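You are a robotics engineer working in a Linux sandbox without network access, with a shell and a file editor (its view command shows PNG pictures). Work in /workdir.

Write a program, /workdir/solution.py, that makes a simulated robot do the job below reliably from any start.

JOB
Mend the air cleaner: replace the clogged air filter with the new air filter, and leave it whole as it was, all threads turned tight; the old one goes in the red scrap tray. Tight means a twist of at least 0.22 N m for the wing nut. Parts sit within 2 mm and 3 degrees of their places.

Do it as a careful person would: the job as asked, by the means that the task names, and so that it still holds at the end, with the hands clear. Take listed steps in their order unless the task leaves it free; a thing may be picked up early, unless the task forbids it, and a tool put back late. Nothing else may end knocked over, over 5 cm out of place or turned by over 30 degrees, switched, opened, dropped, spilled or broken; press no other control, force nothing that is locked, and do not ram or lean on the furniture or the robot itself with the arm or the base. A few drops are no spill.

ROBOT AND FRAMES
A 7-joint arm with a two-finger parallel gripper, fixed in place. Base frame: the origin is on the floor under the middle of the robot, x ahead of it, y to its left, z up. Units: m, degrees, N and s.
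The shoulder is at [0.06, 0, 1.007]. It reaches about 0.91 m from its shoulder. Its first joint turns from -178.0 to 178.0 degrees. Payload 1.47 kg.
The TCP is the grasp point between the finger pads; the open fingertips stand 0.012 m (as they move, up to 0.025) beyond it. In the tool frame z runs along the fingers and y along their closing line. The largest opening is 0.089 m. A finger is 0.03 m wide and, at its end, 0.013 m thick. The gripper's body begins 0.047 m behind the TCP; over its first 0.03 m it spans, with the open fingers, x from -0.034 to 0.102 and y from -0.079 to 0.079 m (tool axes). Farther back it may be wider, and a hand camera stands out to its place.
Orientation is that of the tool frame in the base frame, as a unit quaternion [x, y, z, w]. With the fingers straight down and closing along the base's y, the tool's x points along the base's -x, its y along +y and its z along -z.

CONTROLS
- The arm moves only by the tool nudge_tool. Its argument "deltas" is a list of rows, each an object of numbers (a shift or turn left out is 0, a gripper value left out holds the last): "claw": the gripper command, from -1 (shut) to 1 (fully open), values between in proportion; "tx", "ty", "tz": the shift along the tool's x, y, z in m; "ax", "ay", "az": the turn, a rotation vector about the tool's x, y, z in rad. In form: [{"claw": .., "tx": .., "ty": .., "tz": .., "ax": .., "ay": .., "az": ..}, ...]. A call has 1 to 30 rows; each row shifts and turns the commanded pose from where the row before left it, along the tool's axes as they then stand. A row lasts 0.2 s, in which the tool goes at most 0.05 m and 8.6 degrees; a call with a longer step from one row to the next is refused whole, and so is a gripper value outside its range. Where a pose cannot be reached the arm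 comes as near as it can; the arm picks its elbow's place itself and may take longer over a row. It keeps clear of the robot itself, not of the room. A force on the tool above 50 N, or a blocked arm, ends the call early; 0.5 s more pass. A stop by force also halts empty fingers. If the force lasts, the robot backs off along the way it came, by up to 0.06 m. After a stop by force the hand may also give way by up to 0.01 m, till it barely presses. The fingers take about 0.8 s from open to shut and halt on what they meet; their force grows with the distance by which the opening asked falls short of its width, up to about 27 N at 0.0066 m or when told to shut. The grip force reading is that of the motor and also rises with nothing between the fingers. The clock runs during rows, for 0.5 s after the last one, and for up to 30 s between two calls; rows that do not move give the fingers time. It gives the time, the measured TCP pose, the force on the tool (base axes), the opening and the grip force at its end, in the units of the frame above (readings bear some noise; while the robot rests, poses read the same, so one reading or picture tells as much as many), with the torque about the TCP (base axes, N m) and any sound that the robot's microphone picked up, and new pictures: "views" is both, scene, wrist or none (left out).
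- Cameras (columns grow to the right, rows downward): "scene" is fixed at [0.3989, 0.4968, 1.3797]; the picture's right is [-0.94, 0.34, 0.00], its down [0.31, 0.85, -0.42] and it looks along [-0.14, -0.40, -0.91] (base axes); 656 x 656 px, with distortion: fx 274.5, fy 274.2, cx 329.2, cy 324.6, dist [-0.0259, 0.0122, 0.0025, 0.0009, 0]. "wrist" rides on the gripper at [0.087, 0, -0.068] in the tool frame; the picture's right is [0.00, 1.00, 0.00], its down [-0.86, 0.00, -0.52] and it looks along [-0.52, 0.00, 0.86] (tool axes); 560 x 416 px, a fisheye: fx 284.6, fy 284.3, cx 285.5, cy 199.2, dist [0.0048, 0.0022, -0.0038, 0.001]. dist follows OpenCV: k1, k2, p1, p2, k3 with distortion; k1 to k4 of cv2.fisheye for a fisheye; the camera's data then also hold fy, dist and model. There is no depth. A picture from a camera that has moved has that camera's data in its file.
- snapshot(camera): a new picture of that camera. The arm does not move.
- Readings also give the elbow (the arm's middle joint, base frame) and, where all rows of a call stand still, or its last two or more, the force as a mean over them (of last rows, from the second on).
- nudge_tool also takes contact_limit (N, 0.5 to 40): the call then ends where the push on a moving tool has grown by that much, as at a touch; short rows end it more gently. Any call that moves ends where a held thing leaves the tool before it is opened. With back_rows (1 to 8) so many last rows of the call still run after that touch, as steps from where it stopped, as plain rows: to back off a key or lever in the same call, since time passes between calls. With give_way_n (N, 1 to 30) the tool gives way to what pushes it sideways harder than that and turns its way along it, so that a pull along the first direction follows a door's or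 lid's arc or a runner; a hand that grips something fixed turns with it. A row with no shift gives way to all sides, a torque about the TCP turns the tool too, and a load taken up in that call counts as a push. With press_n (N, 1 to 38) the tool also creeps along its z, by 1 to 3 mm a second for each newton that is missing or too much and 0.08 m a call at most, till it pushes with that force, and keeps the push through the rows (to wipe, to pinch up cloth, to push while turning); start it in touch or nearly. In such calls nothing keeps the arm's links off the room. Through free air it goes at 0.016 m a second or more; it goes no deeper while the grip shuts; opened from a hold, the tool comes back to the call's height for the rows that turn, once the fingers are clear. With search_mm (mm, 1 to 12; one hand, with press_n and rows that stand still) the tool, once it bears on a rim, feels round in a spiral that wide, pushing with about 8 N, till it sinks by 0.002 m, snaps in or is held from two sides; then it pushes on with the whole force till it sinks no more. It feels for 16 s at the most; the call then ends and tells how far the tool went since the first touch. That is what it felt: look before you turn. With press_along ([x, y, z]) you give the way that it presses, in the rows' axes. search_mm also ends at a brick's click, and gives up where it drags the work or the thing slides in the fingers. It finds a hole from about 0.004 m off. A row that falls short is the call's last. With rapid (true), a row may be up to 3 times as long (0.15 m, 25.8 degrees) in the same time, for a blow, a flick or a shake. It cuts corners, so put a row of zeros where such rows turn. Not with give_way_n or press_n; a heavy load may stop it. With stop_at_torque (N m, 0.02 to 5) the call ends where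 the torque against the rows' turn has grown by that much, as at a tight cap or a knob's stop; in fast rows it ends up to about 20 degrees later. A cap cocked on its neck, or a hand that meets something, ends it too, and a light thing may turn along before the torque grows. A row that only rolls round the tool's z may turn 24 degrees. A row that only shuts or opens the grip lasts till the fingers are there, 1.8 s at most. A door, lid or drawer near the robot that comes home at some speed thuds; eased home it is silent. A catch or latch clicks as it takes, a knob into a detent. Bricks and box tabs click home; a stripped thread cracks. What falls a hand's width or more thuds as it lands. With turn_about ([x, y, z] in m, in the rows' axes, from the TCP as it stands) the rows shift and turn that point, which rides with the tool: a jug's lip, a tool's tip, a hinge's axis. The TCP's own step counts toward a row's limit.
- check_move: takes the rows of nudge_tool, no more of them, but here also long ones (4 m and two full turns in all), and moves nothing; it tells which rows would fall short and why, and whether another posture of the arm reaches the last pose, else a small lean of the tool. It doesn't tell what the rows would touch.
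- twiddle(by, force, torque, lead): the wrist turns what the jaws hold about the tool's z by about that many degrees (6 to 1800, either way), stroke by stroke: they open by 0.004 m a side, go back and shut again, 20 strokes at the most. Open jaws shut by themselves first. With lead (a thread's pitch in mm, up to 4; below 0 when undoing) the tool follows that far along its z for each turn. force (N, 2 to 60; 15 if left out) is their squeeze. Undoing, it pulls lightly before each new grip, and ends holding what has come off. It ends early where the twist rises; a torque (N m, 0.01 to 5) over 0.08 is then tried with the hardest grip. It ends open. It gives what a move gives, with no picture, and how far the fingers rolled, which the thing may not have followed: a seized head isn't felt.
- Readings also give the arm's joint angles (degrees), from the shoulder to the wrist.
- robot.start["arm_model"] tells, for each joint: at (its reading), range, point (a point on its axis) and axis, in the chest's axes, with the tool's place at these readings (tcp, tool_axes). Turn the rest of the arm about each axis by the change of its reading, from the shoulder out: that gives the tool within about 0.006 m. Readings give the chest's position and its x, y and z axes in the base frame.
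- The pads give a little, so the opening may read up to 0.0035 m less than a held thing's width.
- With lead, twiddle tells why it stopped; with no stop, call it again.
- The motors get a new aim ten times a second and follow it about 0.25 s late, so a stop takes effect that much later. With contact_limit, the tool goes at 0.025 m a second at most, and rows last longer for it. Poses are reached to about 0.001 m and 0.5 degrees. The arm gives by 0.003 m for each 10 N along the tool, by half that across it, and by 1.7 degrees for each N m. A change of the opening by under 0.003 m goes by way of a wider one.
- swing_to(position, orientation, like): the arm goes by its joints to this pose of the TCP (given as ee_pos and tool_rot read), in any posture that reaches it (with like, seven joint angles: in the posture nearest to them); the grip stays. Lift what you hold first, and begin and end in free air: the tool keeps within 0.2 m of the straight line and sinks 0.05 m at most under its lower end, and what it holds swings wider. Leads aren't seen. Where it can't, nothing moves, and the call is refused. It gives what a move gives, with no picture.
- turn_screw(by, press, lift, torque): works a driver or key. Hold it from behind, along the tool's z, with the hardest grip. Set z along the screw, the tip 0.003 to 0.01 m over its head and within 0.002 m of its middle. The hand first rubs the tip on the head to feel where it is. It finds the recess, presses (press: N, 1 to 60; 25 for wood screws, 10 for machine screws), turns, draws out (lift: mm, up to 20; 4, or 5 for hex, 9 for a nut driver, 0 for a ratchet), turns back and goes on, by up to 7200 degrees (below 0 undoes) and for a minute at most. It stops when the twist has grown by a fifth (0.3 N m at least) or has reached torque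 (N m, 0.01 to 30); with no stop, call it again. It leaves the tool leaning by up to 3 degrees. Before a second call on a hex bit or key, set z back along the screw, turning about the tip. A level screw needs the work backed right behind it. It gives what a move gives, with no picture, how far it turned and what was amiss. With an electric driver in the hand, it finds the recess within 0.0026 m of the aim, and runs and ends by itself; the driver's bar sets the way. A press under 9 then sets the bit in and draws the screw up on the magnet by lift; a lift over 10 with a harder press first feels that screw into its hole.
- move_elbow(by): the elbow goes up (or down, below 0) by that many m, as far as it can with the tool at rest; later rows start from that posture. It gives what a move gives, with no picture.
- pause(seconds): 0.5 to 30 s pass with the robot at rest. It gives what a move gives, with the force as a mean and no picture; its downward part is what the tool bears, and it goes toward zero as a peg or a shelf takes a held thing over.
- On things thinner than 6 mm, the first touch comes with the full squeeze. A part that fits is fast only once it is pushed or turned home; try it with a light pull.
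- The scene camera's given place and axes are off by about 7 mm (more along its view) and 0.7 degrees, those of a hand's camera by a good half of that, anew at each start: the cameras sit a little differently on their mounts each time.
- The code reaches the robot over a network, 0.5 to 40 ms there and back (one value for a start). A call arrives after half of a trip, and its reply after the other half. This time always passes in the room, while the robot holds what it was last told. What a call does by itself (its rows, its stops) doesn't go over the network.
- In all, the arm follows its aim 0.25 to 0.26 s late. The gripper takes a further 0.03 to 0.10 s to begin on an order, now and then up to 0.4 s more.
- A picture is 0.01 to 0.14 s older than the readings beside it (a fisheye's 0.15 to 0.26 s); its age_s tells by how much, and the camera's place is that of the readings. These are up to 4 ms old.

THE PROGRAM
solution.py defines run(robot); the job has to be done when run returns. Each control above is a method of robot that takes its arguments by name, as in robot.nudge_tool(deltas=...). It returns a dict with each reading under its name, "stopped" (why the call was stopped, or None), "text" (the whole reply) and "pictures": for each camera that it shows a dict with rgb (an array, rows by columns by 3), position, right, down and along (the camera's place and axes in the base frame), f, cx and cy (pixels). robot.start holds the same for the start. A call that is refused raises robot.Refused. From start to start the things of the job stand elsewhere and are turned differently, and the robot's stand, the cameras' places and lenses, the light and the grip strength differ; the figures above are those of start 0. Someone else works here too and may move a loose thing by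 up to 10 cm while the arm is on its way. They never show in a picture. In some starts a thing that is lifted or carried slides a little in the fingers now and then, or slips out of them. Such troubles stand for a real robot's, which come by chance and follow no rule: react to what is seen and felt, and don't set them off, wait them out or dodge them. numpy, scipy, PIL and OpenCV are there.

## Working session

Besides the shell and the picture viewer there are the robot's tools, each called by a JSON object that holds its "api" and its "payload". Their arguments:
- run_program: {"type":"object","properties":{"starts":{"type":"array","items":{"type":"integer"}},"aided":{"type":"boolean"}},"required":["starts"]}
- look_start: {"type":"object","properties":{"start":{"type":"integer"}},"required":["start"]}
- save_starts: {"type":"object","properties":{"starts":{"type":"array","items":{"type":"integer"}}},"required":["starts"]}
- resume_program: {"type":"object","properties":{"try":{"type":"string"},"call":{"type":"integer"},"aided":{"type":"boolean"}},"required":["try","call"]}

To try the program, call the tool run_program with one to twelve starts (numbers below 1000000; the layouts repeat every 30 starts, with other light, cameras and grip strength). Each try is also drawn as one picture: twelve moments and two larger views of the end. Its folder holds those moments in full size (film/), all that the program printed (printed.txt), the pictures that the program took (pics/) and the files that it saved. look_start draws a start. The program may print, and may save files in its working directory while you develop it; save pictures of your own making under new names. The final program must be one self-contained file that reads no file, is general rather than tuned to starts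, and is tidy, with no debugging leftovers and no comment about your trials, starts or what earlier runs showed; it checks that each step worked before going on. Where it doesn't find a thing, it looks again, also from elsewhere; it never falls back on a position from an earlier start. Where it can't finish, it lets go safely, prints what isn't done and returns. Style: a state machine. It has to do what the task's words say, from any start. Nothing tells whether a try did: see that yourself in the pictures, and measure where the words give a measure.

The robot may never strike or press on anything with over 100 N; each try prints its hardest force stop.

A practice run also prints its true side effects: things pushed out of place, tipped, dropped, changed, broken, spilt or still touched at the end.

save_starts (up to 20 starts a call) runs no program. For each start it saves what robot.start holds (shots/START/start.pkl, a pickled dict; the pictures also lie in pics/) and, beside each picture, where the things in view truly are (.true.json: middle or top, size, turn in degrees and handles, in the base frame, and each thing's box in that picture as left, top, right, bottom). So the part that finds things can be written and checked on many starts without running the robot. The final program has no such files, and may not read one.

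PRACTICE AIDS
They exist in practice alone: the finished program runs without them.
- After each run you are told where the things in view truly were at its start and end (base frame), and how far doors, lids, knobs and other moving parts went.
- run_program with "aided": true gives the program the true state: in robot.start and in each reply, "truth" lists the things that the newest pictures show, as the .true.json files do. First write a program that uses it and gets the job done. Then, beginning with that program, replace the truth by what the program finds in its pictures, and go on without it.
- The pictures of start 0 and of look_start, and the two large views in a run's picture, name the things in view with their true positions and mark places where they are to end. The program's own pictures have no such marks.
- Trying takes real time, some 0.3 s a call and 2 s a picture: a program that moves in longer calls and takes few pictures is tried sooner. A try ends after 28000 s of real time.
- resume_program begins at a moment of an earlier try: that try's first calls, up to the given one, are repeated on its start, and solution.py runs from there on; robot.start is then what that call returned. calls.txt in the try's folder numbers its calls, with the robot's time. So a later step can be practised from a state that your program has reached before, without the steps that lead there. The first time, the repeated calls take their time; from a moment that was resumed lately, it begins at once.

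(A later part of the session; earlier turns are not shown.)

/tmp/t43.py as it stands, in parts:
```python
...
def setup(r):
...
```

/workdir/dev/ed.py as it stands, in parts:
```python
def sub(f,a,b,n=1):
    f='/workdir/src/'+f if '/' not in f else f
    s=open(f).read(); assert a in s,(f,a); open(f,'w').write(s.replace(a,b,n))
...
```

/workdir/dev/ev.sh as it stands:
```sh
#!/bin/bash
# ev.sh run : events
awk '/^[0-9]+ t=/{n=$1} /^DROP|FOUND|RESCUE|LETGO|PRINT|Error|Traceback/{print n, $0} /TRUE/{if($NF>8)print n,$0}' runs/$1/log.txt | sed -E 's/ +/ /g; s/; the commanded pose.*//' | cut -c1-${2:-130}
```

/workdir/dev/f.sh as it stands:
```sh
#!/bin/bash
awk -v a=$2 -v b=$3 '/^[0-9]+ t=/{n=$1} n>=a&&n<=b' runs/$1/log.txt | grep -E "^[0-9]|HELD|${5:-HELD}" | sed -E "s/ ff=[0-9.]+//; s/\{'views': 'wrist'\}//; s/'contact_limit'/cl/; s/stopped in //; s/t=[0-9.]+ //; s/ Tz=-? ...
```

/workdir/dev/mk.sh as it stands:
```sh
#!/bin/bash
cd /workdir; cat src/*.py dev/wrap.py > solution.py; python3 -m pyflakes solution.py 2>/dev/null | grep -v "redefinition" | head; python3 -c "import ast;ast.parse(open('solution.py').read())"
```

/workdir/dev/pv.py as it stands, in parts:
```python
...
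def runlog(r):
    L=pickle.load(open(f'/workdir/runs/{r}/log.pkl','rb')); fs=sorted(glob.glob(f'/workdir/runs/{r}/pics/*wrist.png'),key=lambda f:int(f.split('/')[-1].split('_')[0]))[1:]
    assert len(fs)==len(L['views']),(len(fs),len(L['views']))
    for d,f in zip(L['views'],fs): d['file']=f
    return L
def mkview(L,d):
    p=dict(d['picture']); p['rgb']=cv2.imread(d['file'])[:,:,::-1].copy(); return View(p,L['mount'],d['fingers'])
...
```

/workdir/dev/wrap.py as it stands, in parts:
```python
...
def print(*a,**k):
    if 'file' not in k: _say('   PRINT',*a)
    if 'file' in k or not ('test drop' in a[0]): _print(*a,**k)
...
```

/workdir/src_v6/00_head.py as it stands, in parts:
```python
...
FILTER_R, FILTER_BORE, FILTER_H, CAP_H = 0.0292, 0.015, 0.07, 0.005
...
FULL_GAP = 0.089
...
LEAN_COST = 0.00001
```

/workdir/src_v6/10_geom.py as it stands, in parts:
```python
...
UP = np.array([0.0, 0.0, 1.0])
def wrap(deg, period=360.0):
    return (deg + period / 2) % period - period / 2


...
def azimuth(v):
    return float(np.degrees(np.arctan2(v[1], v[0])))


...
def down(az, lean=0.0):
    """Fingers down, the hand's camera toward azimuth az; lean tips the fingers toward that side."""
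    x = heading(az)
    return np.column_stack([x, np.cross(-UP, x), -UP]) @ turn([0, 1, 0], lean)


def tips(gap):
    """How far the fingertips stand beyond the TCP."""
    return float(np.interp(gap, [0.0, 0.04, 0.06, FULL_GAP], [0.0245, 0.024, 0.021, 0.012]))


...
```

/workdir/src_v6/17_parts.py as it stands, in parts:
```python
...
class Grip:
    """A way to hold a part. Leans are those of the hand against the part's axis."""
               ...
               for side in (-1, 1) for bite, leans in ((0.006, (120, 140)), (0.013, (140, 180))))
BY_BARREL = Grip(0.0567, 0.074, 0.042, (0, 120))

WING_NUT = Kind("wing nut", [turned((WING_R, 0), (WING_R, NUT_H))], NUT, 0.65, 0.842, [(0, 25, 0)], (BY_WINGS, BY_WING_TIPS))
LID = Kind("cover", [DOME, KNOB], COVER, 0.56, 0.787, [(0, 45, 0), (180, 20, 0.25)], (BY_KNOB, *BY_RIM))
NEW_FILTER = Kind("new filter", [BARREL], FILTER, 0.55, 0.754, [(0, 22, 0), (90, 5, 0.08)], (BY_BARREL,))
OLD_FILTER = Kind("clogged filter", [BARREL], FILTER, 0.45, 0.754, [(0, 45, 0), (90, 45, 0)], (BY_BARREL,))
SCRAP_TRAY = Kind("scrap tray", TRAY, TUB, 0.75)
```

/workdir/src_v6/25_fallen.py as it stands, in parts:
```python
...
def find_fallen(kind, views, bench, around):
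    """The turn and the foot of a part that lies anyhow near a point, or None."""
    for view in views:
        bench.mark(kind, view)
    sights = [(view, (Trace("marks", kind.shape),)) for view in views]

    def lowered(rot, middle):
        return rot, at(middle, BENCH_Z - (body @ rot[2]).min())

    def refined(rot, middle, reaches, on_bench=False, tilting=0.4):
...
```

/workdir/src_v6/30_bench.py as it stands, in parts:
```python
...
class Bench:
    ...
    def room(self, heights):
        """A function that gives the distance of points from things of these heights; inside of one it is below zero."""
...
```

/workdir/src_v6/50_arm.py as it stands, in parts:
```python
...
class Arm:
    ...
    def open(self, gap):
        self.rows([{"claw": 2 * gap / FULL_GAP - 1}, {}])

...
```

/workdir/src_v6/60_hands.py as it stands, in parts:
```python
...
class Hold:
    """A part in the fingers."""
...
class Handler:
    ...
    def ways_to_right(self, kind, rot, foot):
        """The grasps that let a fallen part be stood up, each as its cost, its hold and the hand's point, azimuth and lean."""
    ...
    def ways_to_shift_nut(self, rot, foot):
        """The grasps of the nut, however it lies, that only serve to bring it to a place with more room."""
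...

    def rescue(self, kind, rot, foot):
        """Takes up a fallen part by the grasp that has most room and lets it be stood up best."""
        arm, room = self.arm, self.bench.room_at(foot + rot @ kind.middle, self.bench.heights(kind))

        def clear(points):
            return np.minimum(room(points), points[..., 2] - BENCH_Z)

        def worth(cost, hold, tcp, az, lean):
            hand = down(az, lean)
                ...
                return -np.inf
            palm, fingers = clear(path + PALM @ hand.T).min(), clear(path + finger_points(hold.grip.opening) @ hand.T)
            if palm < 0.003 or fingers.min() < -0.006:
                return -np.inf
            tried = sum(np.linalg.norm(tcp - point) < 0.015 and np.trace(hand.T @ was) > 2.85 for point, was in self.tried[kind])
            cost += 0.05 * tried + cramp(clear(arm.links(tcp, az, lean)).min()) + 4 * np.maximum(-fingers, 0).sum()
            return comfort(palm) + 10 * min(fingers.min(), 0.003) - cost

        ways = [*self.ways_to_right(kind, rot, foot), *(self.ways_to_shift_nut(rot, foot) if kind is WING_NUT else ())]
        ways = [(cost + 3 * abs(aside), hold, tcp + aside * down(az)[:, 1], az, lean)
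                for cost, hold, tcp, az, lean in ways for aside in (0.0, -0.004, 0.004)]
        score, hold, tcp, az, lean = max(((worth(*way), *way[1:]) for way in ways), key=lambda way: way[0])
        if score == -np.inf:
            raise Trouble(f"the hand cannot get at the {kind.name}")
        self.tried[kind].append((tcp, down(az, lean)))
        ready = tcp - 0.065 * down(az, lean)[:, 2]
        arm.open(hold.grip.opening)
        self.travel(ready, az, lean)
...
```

{"api": "run_program", "payload": {"starts": [112,113,114,115,116,117], "aided": true}}

```text
start 112: the program ran to its end; ended at 462 s after 233 calls; force stops 0; side effects: ac old was dropped, not set down; picture: runs/043_start112/film.png
truly, at the start (base frame, m): new air filter middle [0.78, -0.016, 0.775], turned -50.0 degrees; air cleaner cover middle [0.704, 0.166, 0.814], turned 135.0 degrees; wing nut middle [0.704, 0.166, 0.851], turned 135.0 degrees; scrap top [0.529, 0.309, 0.744], turned 134.0 degrees; air cleaner leaflet middle [0.503, 0.037, 0.873], turned 133.0 degrees; red scrap tray middle [0.529, 0.309, 0.756], turned 134.0 degrees
truly, at the end (base frame, m): new air filter middle [0.78, -0.016, 0.775], turned -50.0 degrees; air cleaner cover middle [0.831, 0.081, 0.768], turned 121.0 degrees; wing nut middle [0.621, 0.241, 0.749], turned -91.0 degrees; clogged air filter middle [0.544, 0.178, 0.768], turned 23.0 degrees; scrap top [0.529, 0.309, 0.744], turned 134.0 degrees; red scrap tray middle [0.529, 0.309, 0.756], turned 134.0 degrees; air cleaner leaflet middle [0.503, 0.037, 0.873], turned 133.0 degrees
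recover: the hand cannot get at the clogged filter
recover: the hand cannot get at the clogged filter
recover: the hand cannot get at the clogged filter
recover: the hand cannot get at the clogged filter
recover: the hand cannot get at the clogged filter
recover: the hand cannot get at the clogged filter
recover: the hand cannot get at the clogged filter
recover: the hand cannot get at the clogged filter
Not done: stopped at the step 'recover'. On the cleaner: nothing.

start 113: the program ran to its end; ended at 876 s after 489 calls; force stops 0; side effects: none; picture: runs/043_start113/film.png
truly, at the start (base frame, m): new air filter middle [0.593, -0.421, 0.775], turned -25.0 degrees; air cleaner cover middle [0.665, -0.18, 0.814], turned 90.0 degrees; wing nut middle [0.665, -0.18, 0.851], turned 90.0 degrees; scrap top [0.66, 0.028, 0.744], turned 76.0 degrees; air cleaner leaflet middle [0.44, -0.105, 0.873], turned 90.0 degrees
truly, at the end (base frame, m): air cleaner cover middle [0.666, -0.18, 0.814], turned 91.0 degrees; wing nut middle [0.665, -0.18, 0.851], turned 65.0 degrees; clogged air filter middle [0.663, 0.027, 0.779], turned 12.0 degrees; scrap top [0.66, 0.028, 0.744], turned 76.0 degrees; air cleaner leaflet middle [0.44, -0.105, 0.873], turned 90.0 degrees; red scrap tray middle [0.66, 0.028, 0.756], turned 76.0 degrees; short socket wrench middle [0.6, -0.57, 0.807], turned 180.0 degrees; oil plunger middle [0.73, -0.544, 0.756], turned 90.0 degrees; rotor screw middle [0.73, -0.582, 0.755], turned 90.0 degrees
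The air cleaner is mended.

start 114: the program ran to its end; ended at 1623 s after 695 calls; force stops 0; side effects: ac new on the floor; picture: runs/043_start114/film.png
truly, at the start (base frame, m): new air filter middle [0.631, -0.473, 0.775], turned 71.0 degrees; air cleaner cover middle [0.615, -0.23, 0.814], turned 90.0 degrees; wing nut middle [0.615, -0.23, 0.851], turned 90.0 degrees; scrap top [0.643, -0.006, 0.744], turned 91.0 degrees
truly, at the end (base frame, m): air cleaner cover middle [0.576, -0.38, 0.768], turned 90.0 degrees; wing nut middle [0.726, -0.121, 0.749], turned -180.0 degrees; clogged air filter middle [0.645, -0.005, 0.779], turned -171.0 degrees; scrap top [0.643, -0.006, 0.744], turned 91.0 degrees; red scrap tray middle [0.643, -0.006, 0.756], turned 91.0 degrees; air cleaner leaflet middle [0.403, -0.273, 0.873], turned 89.0 degrees
recover: the new filter is not in sight
recover: the new filter is not in sight
recover: the new filter is not in sight
recover: the new filter is not in sight
recover: the new filter is not in sight
recover: the new filter is not in sight
recover: the new filter is not in sight
recover: the new filter is not in sight
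Not done: stopped at the step 'recover'. On the cleaner: nothing.

start 115: the program ran to its end; ended at 780 s after 456 calls; force stops 0; side effects: ac old was dropped, not set down; picture: runs/043_start115/film.png
truly, at the start (base frame, m): new air filter middle [0.033, 0.683, 0.775], turned 162.0 degrees; air cleaner cover middle [0.18, 0.576, 0.814], turned -45.0 degrees; wing nut middle [0.18, 0.576, 0.851], turned -45.0 degrees; scrap top [0.318, 0.484, 0.744], turned -32.0 degrees
truly, at the end (base frame, m): air cleaner cover middle [0.18, 0.577, 0.814], turned -44.0 degrees; wing nut middle [0.18, 0.576, 0.851], turned 164.0 degrees; clogged air filter middle [0.333, 0.463, 0.779], turned -48.0 degrees; scrap top [0.318, 0.484, 0.744], turned -32.0 degrees; red scrap tray middle [0.318, 0.484, 0.756], turned -32.0 degrees; air cleaner leaflet middle [0.355, 0.739, 0.873], turned -46.0 degrees; short socket wrench middle [-0.049, 0.898, 0.807], turned 45.0 degrees; oil plunger middle [-0.123, 0.788, 0.756], turned -45.0 degrees
The air cleaner is mended.

start 116: the program ran to its end; ended at 902 s after 522 calls; force stops 0; side effects: none; picture: runs/043_start116/film.png
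truly, at the start (base frame, m): new air filter middle [0.454, 0.548, 0.775], turned 150.0 degrees; air cleaner cover middle [0.23, 0.615, 0.814], turned 180.0 degrees; wing nut middle [0.23, 0.615, 0.851], turned 180.0 degrees; scrap top [0.027, 0.603, 0.744], turned 163.0 degrees; red scrap tray middle [0.027, 0.603, 0.756], turned 163.0 degrees; air cleaner leaflet middle [0.239, 0.384, 0.873], turned -179.0 degrees
truly, at the end (base frame, m): air cleaner cover middle [0.23, 0.614, 0.814], turned -180.0 degrees; wing nut middle [0.23, 0.615, 0.851], turned -18.0 degrees; clogged air filter middle [0.024, 0.601, 0.773], turned 75.0 degrees; air cleaner leaflet middle [0.239, 0.384, 0.873], turned -179.0 degrees; red scrap tray middle [0.025, 0.604, 0.756], turned 164.0 degrees; short socket wrench middle [0.62, 0.55, 0.807], turned -90.0 degrees; oil plunger middle [0.594, 0.68, 0.756], turned 180.0 degrees; rotor screw middle [0.632, 0.68, 0.755], turned 180.0 degrees
The air cleaner is mended.

start 117: the program ran to its end; ended at 961 s after 538 calls; force stops 0; side effects: ac old was dropped, not set down; picture: runs/043_start117/film.png
truly, at the start (base frame, m): new air filter middle [0.46, 0.572, 0.775], turned -58.0 degrees; air cleaner cover middle [0.28, 0.615, 0.814], turned 180.0 degrees; wing nut middle [0.28, 0.615, 0.851], turned 180.0 degrees; scrap top [0.076, 0.6, 0.744], turned -173.0 degrees
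truly, at the end (base frame, m): air cleaner cover middle [0.28, 0.614, 0.814], turned 177.0 degrees; wing nut middle [0.28, 0.615, 0.851], turned -23.0 degrees; clogged air filter middle [0.069, 0.595, 0.773], turned 97.0 degrees; air cleaner leaflet middle [0.221, 0.384, 0.873], turned 177.0 degrees; red scrap tray middle [0.076, 0.6, 0.756], turned -173.0 degrees; short socket wrench middle [0.67, 0.55, 0.807], turned -90.0 degrees; oil plunger middle [0.644, 0.68, 0.756], turned 180.0 degrees
recover: the fingers struck something at the new filter
fit_cover: a part slipped out of the fingers
fit_cover: a part slipped out of the fingers
The air cleaner is mended.
```

```bash
cd /workdir; for s in 112 113 114 115 116 117; do echo == $s; dev/ev.sh 043_start$s 120 | head -24; done
```

```text
== 112
175 DROP ('clogged filter', False) 71
175 PRINT scrap_old: test drop
180 TRUE clogged air filter [544 178 768] yaw 23.0 tilt 90
184 FOUND clogged filter [545 178 769] tilt 90 toward -65 merit 0.46 from axis 159
190 FOUND clogged filter [541 179 769] tilt 90 toward -68 merit 0.47 from axis 163
190 PRINT recover: the hand cannot get at the clogged filter
196 FOUND clogged filter [542 180 769] tilt 90 toward -67 merit 0.49 from axis 162
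196 PRINT recover: the hand cannot get at the clogged filter
202 FOUND clogged filter [542 179 769] tilt 90 toward -67 merit 0.49 from axis 162
202 PRINT recover: the hand cannot get at the clogged filter
208 FOUND clogged filter [542 180 769] tilt 90 toward -68 merit 0.48 from axis 162
208 PRINT recover: the hand cannot get at the clogged filter
214 FOUND clogged filter [542 179 769] tilt 90 toward 113 merit 0.48 from axis 162
214 PRINT recover: the hand cannot get at the clogged filter
220 FOUND clogged filter [544 179 769] tilt 90 toward 114 merit 0.46 from axis 160
220 PRINT recover: the hand cannot get at the clogged filter
226 FOUND clogged filter [542 180 769] tilt 90 toward -67 merit 0.49 from axis 162
226 PRINT recover: the hand cannot get at the clogged filter
232 FOUND clogged filter [544 179 769] tilt 90 toward -66 merit 0.47 from axis 160
232 PRINT recover: the hand cannot get at the clogged filter
233 PRINT Not done: stopped at the step 'recover'. On the cleaner: nothing.
== 113
171 DROP ('clogged filter', False) 112
171 PRINT scrap_old: test drop
180 FOUND clogged filter [672 -75 775] tilt 0 toward 22 merit 0.78 from axis 106
188 RESCUE clogged filter grip 0 against 0 lean 0 gap 56.9
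198 LETGO lean 0 of 0
209 FOUND clogged filter [663 27 778] tilt 0 toward 59 merit 0.88 from axis 207
231 DROP ('new filter', True) 117
231 PRINT fit_filter: test drop
236 TRUE new air filter [589 -267 781] yaw 141.0 tilt 15
240 FOUND new filter [588 -266 780] tilt 15 toward -124 merit 0.86 from axis 115
248 RESCUE new filter grip 0 against -3 lean 10 gap 56.5
258 LETGO lean 0 of -3
489 PRINT The air cleaner is mended.
== 114
186 DROP ('clogged filter', False) 51
186 PRINT scrap_old: test drop
189 TRUE clogged air filter [610 -194 827] yaw 94.0 tilt 12
196 FOUND clogged filter [611 -195 826] tilt 12 toward -95 merit 0.72 from axis 35
203 RESCUE clogged filter grip 0 against 7 lean -5 gap 57.5
213 LETGO lean 5 of 7
224 FOUND clogged filter [645 -4 775] tilt 0 toward 85 merit 0.82 from axis 228
250 DROP ('new filter', True) 106
250 PRINT fit_filter: test drop
256 TRUE new air filter [1043 -225 29] yaw -160.0 tilt 90
260 FOUND new filter [459 -445 781] tilt 125 toward -140 merit 0.09 from axis 266
266 FOUND new filter [478 -411 786] tilt 43 toward -62 merit 0.05 from axis 227
272 FOUND new filter [730 -145 775] tilt 0 toward 32 merit 0.09 from axis 143
278 FOUND new filter [696 -175 784] tilt 56 toward -33 merit 0.02 from axis 98
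284 FOUND new filter [662 -657 783] tilt 22 toward 126 merit 0.24 from axis 429
290 FOUND new filter [663 -641 769] tilt 90 toward -89 merit 0.17 from axis 414
298 FOUND new filter [653 12 815] tilt 133 toward -116 merit 0.04 from axis 245
298 PRINT recover: the new filter is not in sight
307 FOUND new filter [477 -409 784] tilt 124 toward 109 merit 0.05 from axis 226
314 FOUND new filter [561 -601 786] tilt 39 toward 54 merit 0.34 from axis 375
320 FOUND new filter [664 -640 769] tilt 90 toward 90 merit 0.16 from axis 413
328 FOUND new filter [645 -25 815] tilt 53 toward -88 merit 0.04 from axis 207
334 FOUND new filter [708 -171 785] tilt 29 toward -34 merit 0.04 from axis 110
341 FOUND new filter [661 -639 784] tilt 24 toward -121 merit 0.29 from axis 412
== 115
176 DROP ('clogged filter', False) 179
176 PRINT scrap_old: test drop
185 FOUND clogged filter [333 463 779] tilt 0 toward 159 merit 0.86 from axis 189
207 DROP ('new filter', True) 92
207 PRINT fit_filter: test drop
211 TRUE new air filter [99 639 779] yaw 160.0 tilt 9
218 FOUND new filter [99 639 776] tilt 8 toward 128 merit 0.8 from axis 103
227 RESCUE new filter grip 0 against 3 lean -5 gap 57.3
237 LETGO lean 0 of 3
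456 PRINT The air cleaner is mended.
== 116
187 DROP ('clogged filter', False) 79
187 PRINT scrap_old: test drop
190 TRUE clogged air filter [136 597 773] yaw 108.0 tilt 99
194 FOUND clogged filter [135 598 776] tilt 78 toward 39 merit 0.55 from axis 97
203 RESCUE clogged filter grip 0 against 102 lean 0 gap 57.0
216 LETGO lean 15 of 102
221 TRUE clogged air filter [24 601 773] yaw 75.0 tilt 90
225 FOUND clogged filter [23 601 769] tilt 90 toward -15 merit 0.77 from axis 208
244 DROP ('new filter', True) 126
244 PRINT fit_filter: test drop
253 FOUND new filter [359 581 775] tilt 0 toward -120 merit 0.74 from axis 134
259 RESCUE new filter grip 0 against 0 lean 0 gap 56.7
269 LETGO lean 0 of 0
522 PRINT The air cleaner is mended.
== 117
161 DROP ('clogged filter', False) 149
161 PRINT scrap_old: test drop
166 TRUE clogged air filter [69 595 773] yaw 97.0 tilt 90
170 FOUND clogged filter [68 594 769] tilt 90 toward -173 merit 0.81 from axis 214
200 DROP ('new filter', True) 44
200 PRINT fit_filter: test drop
203 TRUE new air filter [383 583 773] yaw -119.0 tilt 97
209 FOUND new filter [384 583 772] tilt 97 toward -19 merit 0.83 from axis 109
215 FOUND new filter [384 583 775] tilt 80 toward 160 merit 0.83 from axis 108
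221 PRINT recover: the fingers struck something at the new filter
230 FOUND new filter [384 583 775] tilt 80 toward 160 merit 0.82 from axis 108
235 RESCUE new filter grip 0 against 65 lean -15 gap 56.6
247 LETGO lean 45 of 65
253 TRUE new air filter [158 708 775] yaw 68.0 tilt 180
312 TRUE new air filter [280 614 789] yaw 68.0 tilt 180
326 PRINT fit_cover: a part slipped out of the fingers
351 PRINT fit_cover: a part slipped out of the fingers
538 PRINT The air cleaner is mended.
```

View /workdir/runs/043_start112/film.png

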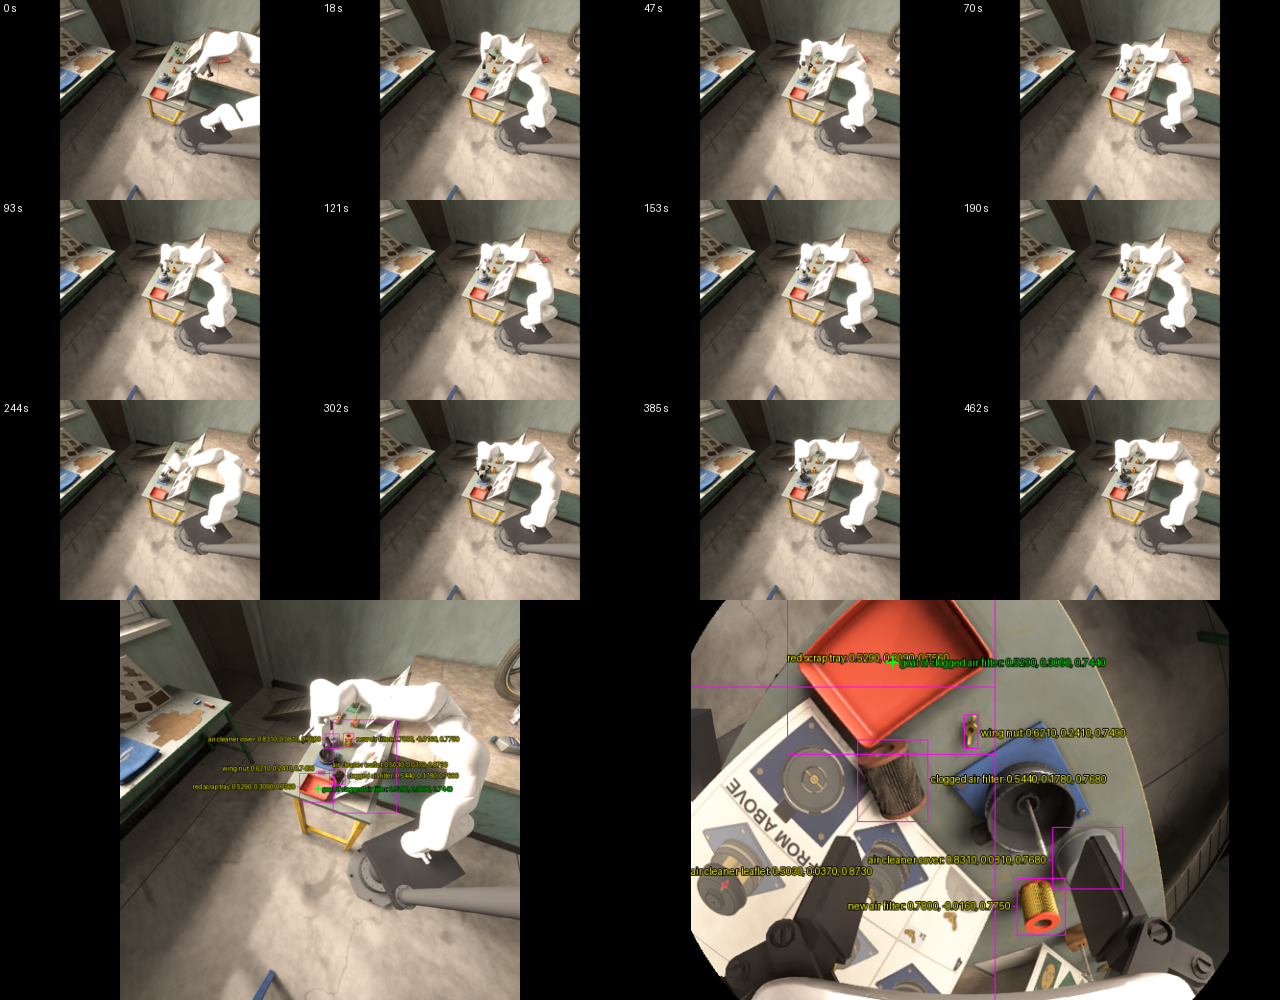

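```bash
cd /workdir; cat dev/ed.py; cat dev/mkr.sh; cat /tmp/t61.py; cat /tmp/t43.py; grep -n "^17[3-9] \|^18[0-3] " runs/043_start112/log.txt | cut -c1-120; sed -n 170,184p runs/043_start112/calls.txt | cut -c1-100
```

```text
def sub(f,a,b,n=1):
    f='/workdir/src/'+f if '/' not in f else f
    s=open(f).read(); assert a in s,(f,a); open(f,'w').write(s.replace(a,b,n))
def cut(f,a,b,new):
    f='/workdir/src/'+f if '/' not in f else f
    s=open(f).read(); i=s.index(a); j=s.index(b,i) if b else len(s); open(f,'w').write(s[:i]+new+s[j:])
#!/bin/bash
# mkr.sh FROM CALL PART STACK NEAR STOP
cd /workdir; (cat src/*.py dev/wrap.py; echo "FROM='$1'; CALL=$2; PART='$3'; STACK='$4'; NEAR=$5; STOP=${6:-1}"; cat dev/resume.py) > solution.py; python3 -c "import ast;ast.parse(open('solution.py').read())"
exec(open('/tmp/t43.py').read().split("if __name__")[0])
class Stop(Exception): pass
def op(g): raise Stop
for r,call in [a.split(':') for a in sys.argv[1:]]:
    h=setup('runs/'+r); b=h.bench; h.arm.open=op
    L=pickle.load(open(f'runs/{r}/log.pkl','rb')); T={}
    for d in L['views']:
        if d['call']<=int(call):
            for t in d['truth'] or []: T[t['name']]=t
    t=T['red scrap tray']; h.note(SCRAP_TRAY,np.array([*t['centre'][:2],t['yaw']]))
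    ds=[d for d in L['views'] if 'drop' in d and d['drop'][0]=='wing nut' and d['call']<=int(call)][-3:]
    LL=runlog(r); vs=[mkview(LL,d) for d in LL['views'] if d['call'] in [x['call'] for x in ds]]
    b.things={ {x.name:x for x in (WING_NUT,LID,NEW_FILTER,OLD_FILTER,SCRAP_TRAY)}.get(n,n):s for n,s in ds[0]['drop'][2].items()}
    rot,foot,m=find_fallen(WING_NUT,vs,b,ds[0]['drop'][1]); c=foot+rot@WING_NUT.middle
    tray=h.places[SCRAP_TRAY]
    print(r,'nut',((c-h.axis)@b.grid.rot*1e3).round(),'true',T['wing nut']['tilt'],((np.array(T['wing nut']['centre'])-h.axis)@b.grid.rot*1e3).round(),'tilt',round(np.degrees(np.arccos(rot[2,2]))),'tray',((at(tray,0)-h.axis)@b.grid.rot*1e3).round(),round(wrap(tray[2]-L['cleaner'][2],180)),'things',[getattr(k,'name',k) for k in b.things])
    for k in range(3):
        t0=time.time()
        try: h.rescue(WING_NUT,rot,foot)
        except Stop: p,R=h.tried[WING_NUT][-1]; print('   nut in tool',(R.T@(c-p)*1e3).round(1),'az',round(wrap(azimuth(R[:,1])+90-L['cleaner'][2])),'lean',round(np.degrees(np.arcsin(R[2,0]))),round(time.time()-t0,1))
        except Cramped: print('   cramped'); break
exec(open('/workdir/dev/pv.py').read()); exec(open('/workdir/src/50_arm.py').read()); exec(open('/workdir/src/60_hands.py').read())
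def setup(r):
    L=pickle.load(open(f'{r}/log.pkl','rb')); b=mkbench(L)
    a=Arm.__new__(Arm); a.shoulder=np.array([0.06,0,1.007])
    h=Handler(a,at(L['cleaner'],0),b); T={}
    for d in L['views']:
        for t in d['truth'] or []: T.setdefault(t['name'],t)
    for k,n in((SCRAP_TRAY,'red scrap tray'),(NEW_FILTER,'new air filter')): h.note(k,np.array([*T[n]['centre'][:2],T[n]['yaw']]))
    b.put('cleaner',BASE+[BARREL+.014*UP],L['cleaner'])
    return h
if __name__=='__main__':
  for r in sys.argv[1:]:
    h=setup(r); out=[]
    for side in (0,1):
        g=BY_RIM[2*side]; ht,pad=g.meeting(128); h.hold=Hold(LID,g,pad-ht*down(0,128)[2],128,True)
        f,az,l=h.parking(LID); out.append((((f-h.axis)@h.bench.grid.rot)[:2].round(2).tolist(),int(wrap(az-h.bench.grid.rot[0,0]*0-azimuth(h.bench.grid.rot[:,0]))),int(l)))
    print(r[-2:],((h.arm.shoulder-h.axis)@h.bench.grid.rot)[:2].round(2),out,flush=True)
216:173 t=300.3 scrap_old/scrap/travel/go/go 4  p=[678.3 186.1 939.7] az=-15.4 L=-0.9 gap=56.8 ff=27.4 F=[0.0 0.1 -0.8] 
217:175 t=302.8 scrap_old/scrap 1  p=[632.8 224.7 937.8] az=-15.1 L=-0.4 gap=66.0 ff=0.1 F=[0.0 -0.1 -0.2] Tz=0.0 q3=8 q
220:176 t=304.1 let_go/withdraw/open 2  p=[632.8 224.7 937.8] az=-15.1 L=-0.4 gap=81.2 ff=0.1 F=[0.1 -0.1 -0.1] Tz=0.0 q
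221:177 t=305.9 recover/search/look_round/travel/go/go 6  p=[701.7 166.5 942.0] az=-15.1 L=-0.5 gap=81.2 ff=0.1 F=[0.3 -
222:178 t=308.1 recover/search/look_round/travel/go/go 8  p=[702.5 166.0 940.3] az=-53.5 L=-0.1 gap=81.2 ff=0.3 F=[-0.1 
223:179 t=309.8 recover/search/look_round/travel/go/go 6  p=[641.5 229.8 964.9] az=-53.4 L=0.1 gap=81.2 ff=0.2 F=[-0.1 0
224:180 t=310.6 recover/search/look_round/look 1 {'views': 'wrist'} p=[641.7 229.8 964.6] az=-53.4 L=0.0 gap=81.2 ff=0.0
227:181 t=313.5 recover/search/look_round/go/go 12  p=[638.8 229.6 964.4] az=21.6 L=0.2 gap=81.2 ff=0.1 F=[-0.2 0.1 0.2]
228:182 t=314.3 recover/search/look_round/look 1 {'views': 'wrist'} p=[638.8 229.6 964.4] az=21.6 L=0.2 gap=81.2 ff=0.0 
229:183 t=317.4 recover/search/look_round/go/go 13  p=[639.6 229.3 966.3] az=96.5 L=0.1 gap=81.2 ff=0.2 F=[-0.2 -0.4 0.0
170 295.9 s nudge_tool
171 297.4 s nudge_tool
172 298.2 s nudge_tool
173 300.3 s nudge_tool
174 302.1 s nudge_tool
175 302.8 s nudge_tool
176 304.1 s nudge_tool
177 305.9 s nudge_tool
178 308.1 s nudge_tool
179 309.8 s nudge_tool
180 310.6 s nudge_tool
181 313.5 s nudge_tool
182 314.3 s nudge_tool
183 317.4 s nudge_tool
184 318.2 s nudge_tool
```

```bash
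cd /workdir; cat > /tmp/e1.py <<'EOF'
exec(open('/workdir/dev/ed.py').read())
sub('17_parts.py','''BY_BARREL = Grip(0.0567, 0.074, 0.042, (0, 120))
''','''BY_BARREL = Grip(0.0567, 0.074, 0.042, (0, 120))
BY_ENDS = Grip(FILTER_H, FULL_GAP, FILTER_R)
''')
sub('60_hands.py','''    def rescue(self, kind, rot, foot):''','''    def ways_to_shift_filter(self, kind, rot, foot):
        """The grasps of a lying filter by its ends, which only serve to bring it to a place with more room."""
        middle, lying = foot + rot @ kind.middle, abs(rot[2, 2]) < 0.3
        for side, lean, beyond in product((-90, 90), range(-50, 51, 10), (0.006, -0.008)) if lying else ():
            az, held = azimuth(rot[:, 2]) + side, (tips(FILTER_H) - beyond) * UP
            hold = Hold(kind, BY_ENDS, held - FILTER_R * down(az, lean)[2], lean, True)
            yield 0.15 + LEAN_COST * lean ** 2 - beyond, hold, middle - down(az, lean) @ held, az, lean

    def rescue(self, kind, rot, foot):''')
sub('60_hands.py','''        ways = [*self.ways_to_right(kind, rot, foot), *(self.ways_to_shift_nut(rot, foot) if kind is WING_NUT else ())]
''','''        ways = list(self.ways_to_right(kind, rot, foot))
        if kind is not LID:
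            ways += self.ways_to_shift_nut(rot, foot) if kind is WING_NUT else self.ways_to_shift_filter(kind, rot, foot)
''')
sub('25_fallen.py','"""The turn and the foot of a part that lies anyhow near a point, or None."""','"""The turn and the foot of a part that lies anyhow near a point, and how well they match the views."""')
EOF
python3 /tmp/e1.py; cat dev/resume.py; grep -n "^17[0-6] " runs/043_start112/log.txt | cut -c1-100
cat > /tmp/t70.py <<'EOF'
exec(open('/tmp/t43.py').read().split("if __name__")[0])
class Stop(Exception): pass
def op(g): raise Stop
K={x.name:x for x in (WING_NUT,LID,NEW_FILTER,OLD_FILTER,SCRAP_TRAY)}
for r,call in [a.split(':') for a in sys.argv[1:]]:
    h=setup('runs/'+r); b=h.bench; h.arm.open=op
    LL=runlog(r)
    ds=[d for d in LL['views'] if 'drop' in d and d['call']<=int(call)][-3:]
    kind=K[ds[0]['drop'][0]]; vs=[mkview(LL,d) for d in ds]
    b.things={K.get(n,n):s for n,s in ds[0]['drop'][2].items()}
    rot,foot,m=find_fallen(kind,vs,b,ds[0]['drop'][1]); c=foot+rot@kind.middle
    print(r,kind.name,((c-h.axis)@b.grid.rot*1e3).round(),'tilt',round(np.degrees(np.arccos(rot[2,2]))),'toward',round(azimuth(rot[:,2])-LL['cleaner'][2]))
    for k in range(3):
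        t0=time.time()
        try: h.rescue(kind,rot,foot)
        except Stop: p,R=h.tried[kind][-1]; print('   in tool',(R.T@(c-p)*1e3).round(1),'az',round(wrap(azimuth(R[:,1])+90-LL['cleaner'][2])),'lean',round(np.degrees(np.arcsin(R[2,0]))),round(time.time()-t0,1))
        except Trouble as e: print(e); break
EOF
python3 /tmp/t70.py 043_start112:190 043_start116:194 043_start117:215
```

```text
# ---- practice: go on from a moment of an earlier try
_run0=run
class _Rb:
    def __init__(s,r): s.__dict__['r']=r; s.__dict__['start']=dict(r.start,**{'chest position':[0,0,1.007],'arm_model':{'point':[None,np.array([0.06,0,0])]}})
    def __getattr__(s,k): return getattr(s.r,k)
_jr=Job.run
def _jrun(self):
    L=_pk.load(open(f'/workdir/runs/{FROM}/log.pkl','rb')); self.arm.mount=L['mount']; self.cleaner=L['cleaner']
    axis=at(self.cleaner,0); b=Bench(axis,self.cleaner[2]); b.like,b.unlike=L['bench']; self.hands=h=Handler(self.arm,axis,b); T={}
    for d in L['views']:
        if d['call']<=CALL:
            for t in d['truth'] or []: T[t['name']]=t
    K={'red scrap tray':SCRAP_TRAY,'new air filter':NEW_FILTER,'air cleaner cover':LID,'wing nut':WING_NUT}
    self.part=eval(PART); self.stack=eval(STACK); self.tight_z=WING_NUT.seat+ON_HUB+0.001
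    for n,k in K.items():
        if k not in self.stack and n in T: h.note(k,np.array([*T[n]['centre'][:2],T[n]['yaw']]))
    h.places[self.part]=np.array(NEAR); self.restack(self.stack); _n[0]=CALL-1
    if OLD_FILTER not in self.stack and self.part is not OLD_FILTER: h.places[OLD_FILTER]=h.places[SCRAP_TRAY]; self.scrapped(np.eye(3),at(h.places[OLD_FILTER],TRAY_FLOOR))
    Job.survey=lambda s:'recover'
    if STOP:
        for st in set(NEXT_STEP.values()): setattr(Job,st,lambda s:'done')
    _jr(self)
Job.run=_jrun
def run(robot): _run0(_Rb(robot))
_rec=Job.recover; _cnt=[0]
def _rec2(self):
    _cnt[0]+=1
    if STOP and _cnt[0]>STOP: self.arm.look(); return 'done'
    return _rec(self)
Job.recover=_rec2
211:170 t=295.9 scrap_old/grasp/lift/rise/feel 13 {'contact_limit': 12.0} p=[703.4 167.3 878.0] az=-
212:171 t=297.4 scrap_old/grasp/lift/rise/go/go 5  p=[703.4 168.0 940.7] az=-15.4 L=0.1 gap=56.8 ff=
213:172 t=298.2 scrap_old/grasp/lift/check_hold/look 1 {'views': 'wrist'} p=[703.3 167.9 940.5] az=-
216:173 t=300.3 scrap_old/scrap/travel/go/go 4  p=[678.3 186.1 939.7] az=-15.4 L=-0.9 gap=56.8 ff=27
217:175 t=302.8 scrap_old/scrap 1  p=[632.8 224.7 937.8] az=-15.1 L=-0.4 gap=66.0 ff=0.1 F=[0.0 -0.1
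220:176 t=304.1 let_go/withdraw/open 2  p=[632.8 224.7 937.8] az=-15.1 L=-0.4 gap=81.2 ff=0.1 F=[0.1
043_start112 clogged filter [124. 105. 769.] tilt 90 toward -204
   in tool [ 0.  -0.  25.9] az -114 lean -10 1.3
   in tool [ 0.  -0.  25.9] az -114 lean -10 1.0
   in tool [ 0.  -0.  25.9] az -114 lean -10 1.0
043_start116 clogged filter [ 95.  17. 776.] tilt 78 toward -141
   in tool [-20.5   0.   13.4] az 39 lean 0 1.7
   in tool [-19.4  -0.   12.6] az -141 lean 30 1.7
   in tool [19.4  0.  12.6] az 39 lean -30 1.5
043_start117 new filter [-103.   31.  775.] tilt 80 toward 340
   in tool [19.7  4.  26.8] az 160 lean 30 1.7
   in tool [-22.2   0.   22.6] az -20 lean -15 1.8
   in tool [22.4 -0.  16.6] az 160 lean -5 1.6
```

```bash
cd /workdir; dev/mkr.sh 043_start112 176 OLD_FILTER '()' '[0.6328,0.2247,0.88]' 4
```

```text
(no output)
```

{"api": "resume_program", "payload": {"try": "043_start112", "call": 176, "aided": true}}

```text
start 112: the program ran to its end; ended at 358 s after 21 calls; force stops 0; side effects: ac old is still touched; ac old was dropped, not set down; picture: runs/044_start112/film.png
truly, at the start (base frame, m): new air filter middle [0.78, -0.016, 0.775], turned -50.0 degrees; air cleaner cover middle [0.704, 0.166, 0.814], turned 135.0 degrees; wing nut middle [0.704, 0.166, 0.851], turned 135.0 degrees; scrap top [0.529, 0.309, 0.744], turned 134.0 degrees; air cleaner leaflet middle [0.503, 0.037, 0.873], turned 133.0 degrees; red scrap tray middle [0.529, 0.309, 0.756], turned 134.0 degrees
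truly, at the end (base frame, m): air cleaner cover middle [0.832, 0.081, 0.768], turned 121.0 degrees; wing nut middle [0.624, 0.242, 0.749], turned -64.0 degrees; clogged air filter middle [0.549, 0.161, 0.768], turned -137.0 degrees; scrap top [0.529, 0.309, 0.744], turned 134.0 degrees; air cleaner leaflet middle [0.503, 0.037, 0.873], turned 133.0 degrees; red scrap tray middle [0.529, 0.309, 0.756], turned 134.0 degrees
 "solution.py", line 1336, in rescue
    self.lift()
    ~~~~~~~~~^^
  File "solution.py", line 1868, in _lift2
    if h.fallen: _say('   RESCUE',h.kind.name,'grip',h.kind.grips.index(h.grip),'against',round(h.lean),'lean',round(self.arm.lean),'gap',round(self.arm.gap*1e3,1))
                                                     ~~~~~~~~~~~~~~~~~~^^^^^^^^
ValueError: tuple.index(x): x not in tuple
```

```bash
cd /workdir; sed -i "s/h.kind.grips.index(h.grip)/(h.kind.grips+(BY_ENDS,)).index(h.grip)/" dev/wrap.py; dev/f.sh 044_start112 186 200 170; dev/mkr.sh 043_start112 176 OLD_FILTER '()' '[0.6328,0.2247,0.88]' 4
```

```text
186 _rec2/recover/search/look_round/look 1 p=[628.1 242.2 965.3] az=98.2 L=-0.2 gap=81.2 F=[0.1 0.4 -0.1] q3=27 q7=-67 
187 _rec2/recover/search/look_round/go/go 13 p=[626.8 241.8 965.1] az=23.1 L=0.0 gap=81.2 F=[-0.1 0.1 -0.1] q3=15 q7=4 
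188 _rec2/recover/search/look_round/look 1 p=[627.0 241.6 965.1] az=23.1 L=0.0 gap=81.2 F=[-0.0 0.2 0.2] q3=15 q7=4 
189 _rec2/recover/search/look_round/go/go 13 p=[627.2 242.0 965.5] az=-52.2 L=-0.1 gap=81.2 F=[0.4 -0.0 -0.0] q3=2 q7=76 
190 _rec2/recover/search/look_round/look 1 p=[627.2 241.9 965.5] az=-52.2 L=-0.1 gap=81.2 F=[-0.1 -0.4 0.0] q3=2 q7=76 
191 _rec2/recover/rescue/open 2 p=[627.2 241.9 965.5] az=-52.2 L=-0.1 gap=89.0 F=[-0.1 -0.0 0.1] q3=2 q7=76 
192 _rec2/recover/rescue/travel/go/go 6 p=[704.3 165.3 938.9] az=-52.2 L=-0.1 gap=89.0 F=[-0.1 -0.2 -0.4] q3=1 q7=67 
193 _rec2/recover/rescue/travel/go/go 15 p=[680.0 160.9 940.9] az=44.4 L=-10.0 gap=89.0 F=[0.1 0.3 -0.1] q3=14 q7=-24 
194 _rec2/recover/rescue/travel/go/go 7 p=[559.3 172.1 940.5] az=44.3 L=-10.1 gap=89.0 F=[-0.1 -0.2 0.1] q3=17 q7=-18 
195 _rec2/recover/rescue/travel/feel 17 {cl: 5.0} p=[559.0 171.5 858.9] az=43.9 L=-10.1 gap=89.0 F=[0.1 0.1 0.7] q3=18 q7=-15 
196 _rec2/recover/rescue/feel 22 {cl: 2.0} p=[550.8 163.4 792.5] az=43.8 L=-9.8 gap=89.0 F=[0.7 -0.2 -0.3] q3=17 q7=-14 
197 _rec2/recover/rescue/shut 3 p=[551.4 163.9 793.8] az=44.1 L=-9.7 gap=70.4 F=[-0.2 0.1 1.5] q3=17 q7=-14 
```

{"api": "resume_program", "payload": {"try": "043_start112", "call": 176, "aided": true}}

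```text
start 112: the program ran to its end; ended at 397 s after 40 calls; force stops 0; side effects: none; picture: runs/045_start112/film.png
truly, at the start (base frame, m): new air filter middle [0.78, -0.016, 0.775], turned -50.0 degrees; air cleaner cover middle [0.704, 0.166, 0.814], turned 135.0 degrees; wing nut middle [0.704, 0.166, 0.851], turned 135.0 degrees; scrap top [0.529, 0.309, 0.744], turned 134.0 degrees; air cleaner leaflet middle [0.503, 0.037, 0.873], turned 133.0 degrees; red scrap tray middle [0.529, 0.309, 0.756], turned 134.0 degrees
truly, at the end (base frame, m): new air filter middle [0.78, -0.016, 0.775], turned -50.0 degrees; air cleaner cover middle [0.832, 0.081, 0.768], turned 121.0 degrees; wing nut middle [0.624, 0.242, 0.749], turned -64.0 degrees; clogged air filter middle [0.531, 0.309, 0.773], turned 135.0 degrees; scrap top [0.529, 0.309, 0.744], turned 134.0 degrees; red scrap tray middle [0.529, 0.309, 0.756], turned 134.0 degrees; air cleaner leaflet middle [0.503, 0.037, 0.873], turned 133.0 degrees
The air cleaner is mended.
```

```bash
cd /workdir; dev/mk.sh
```

```text
(no output)
```

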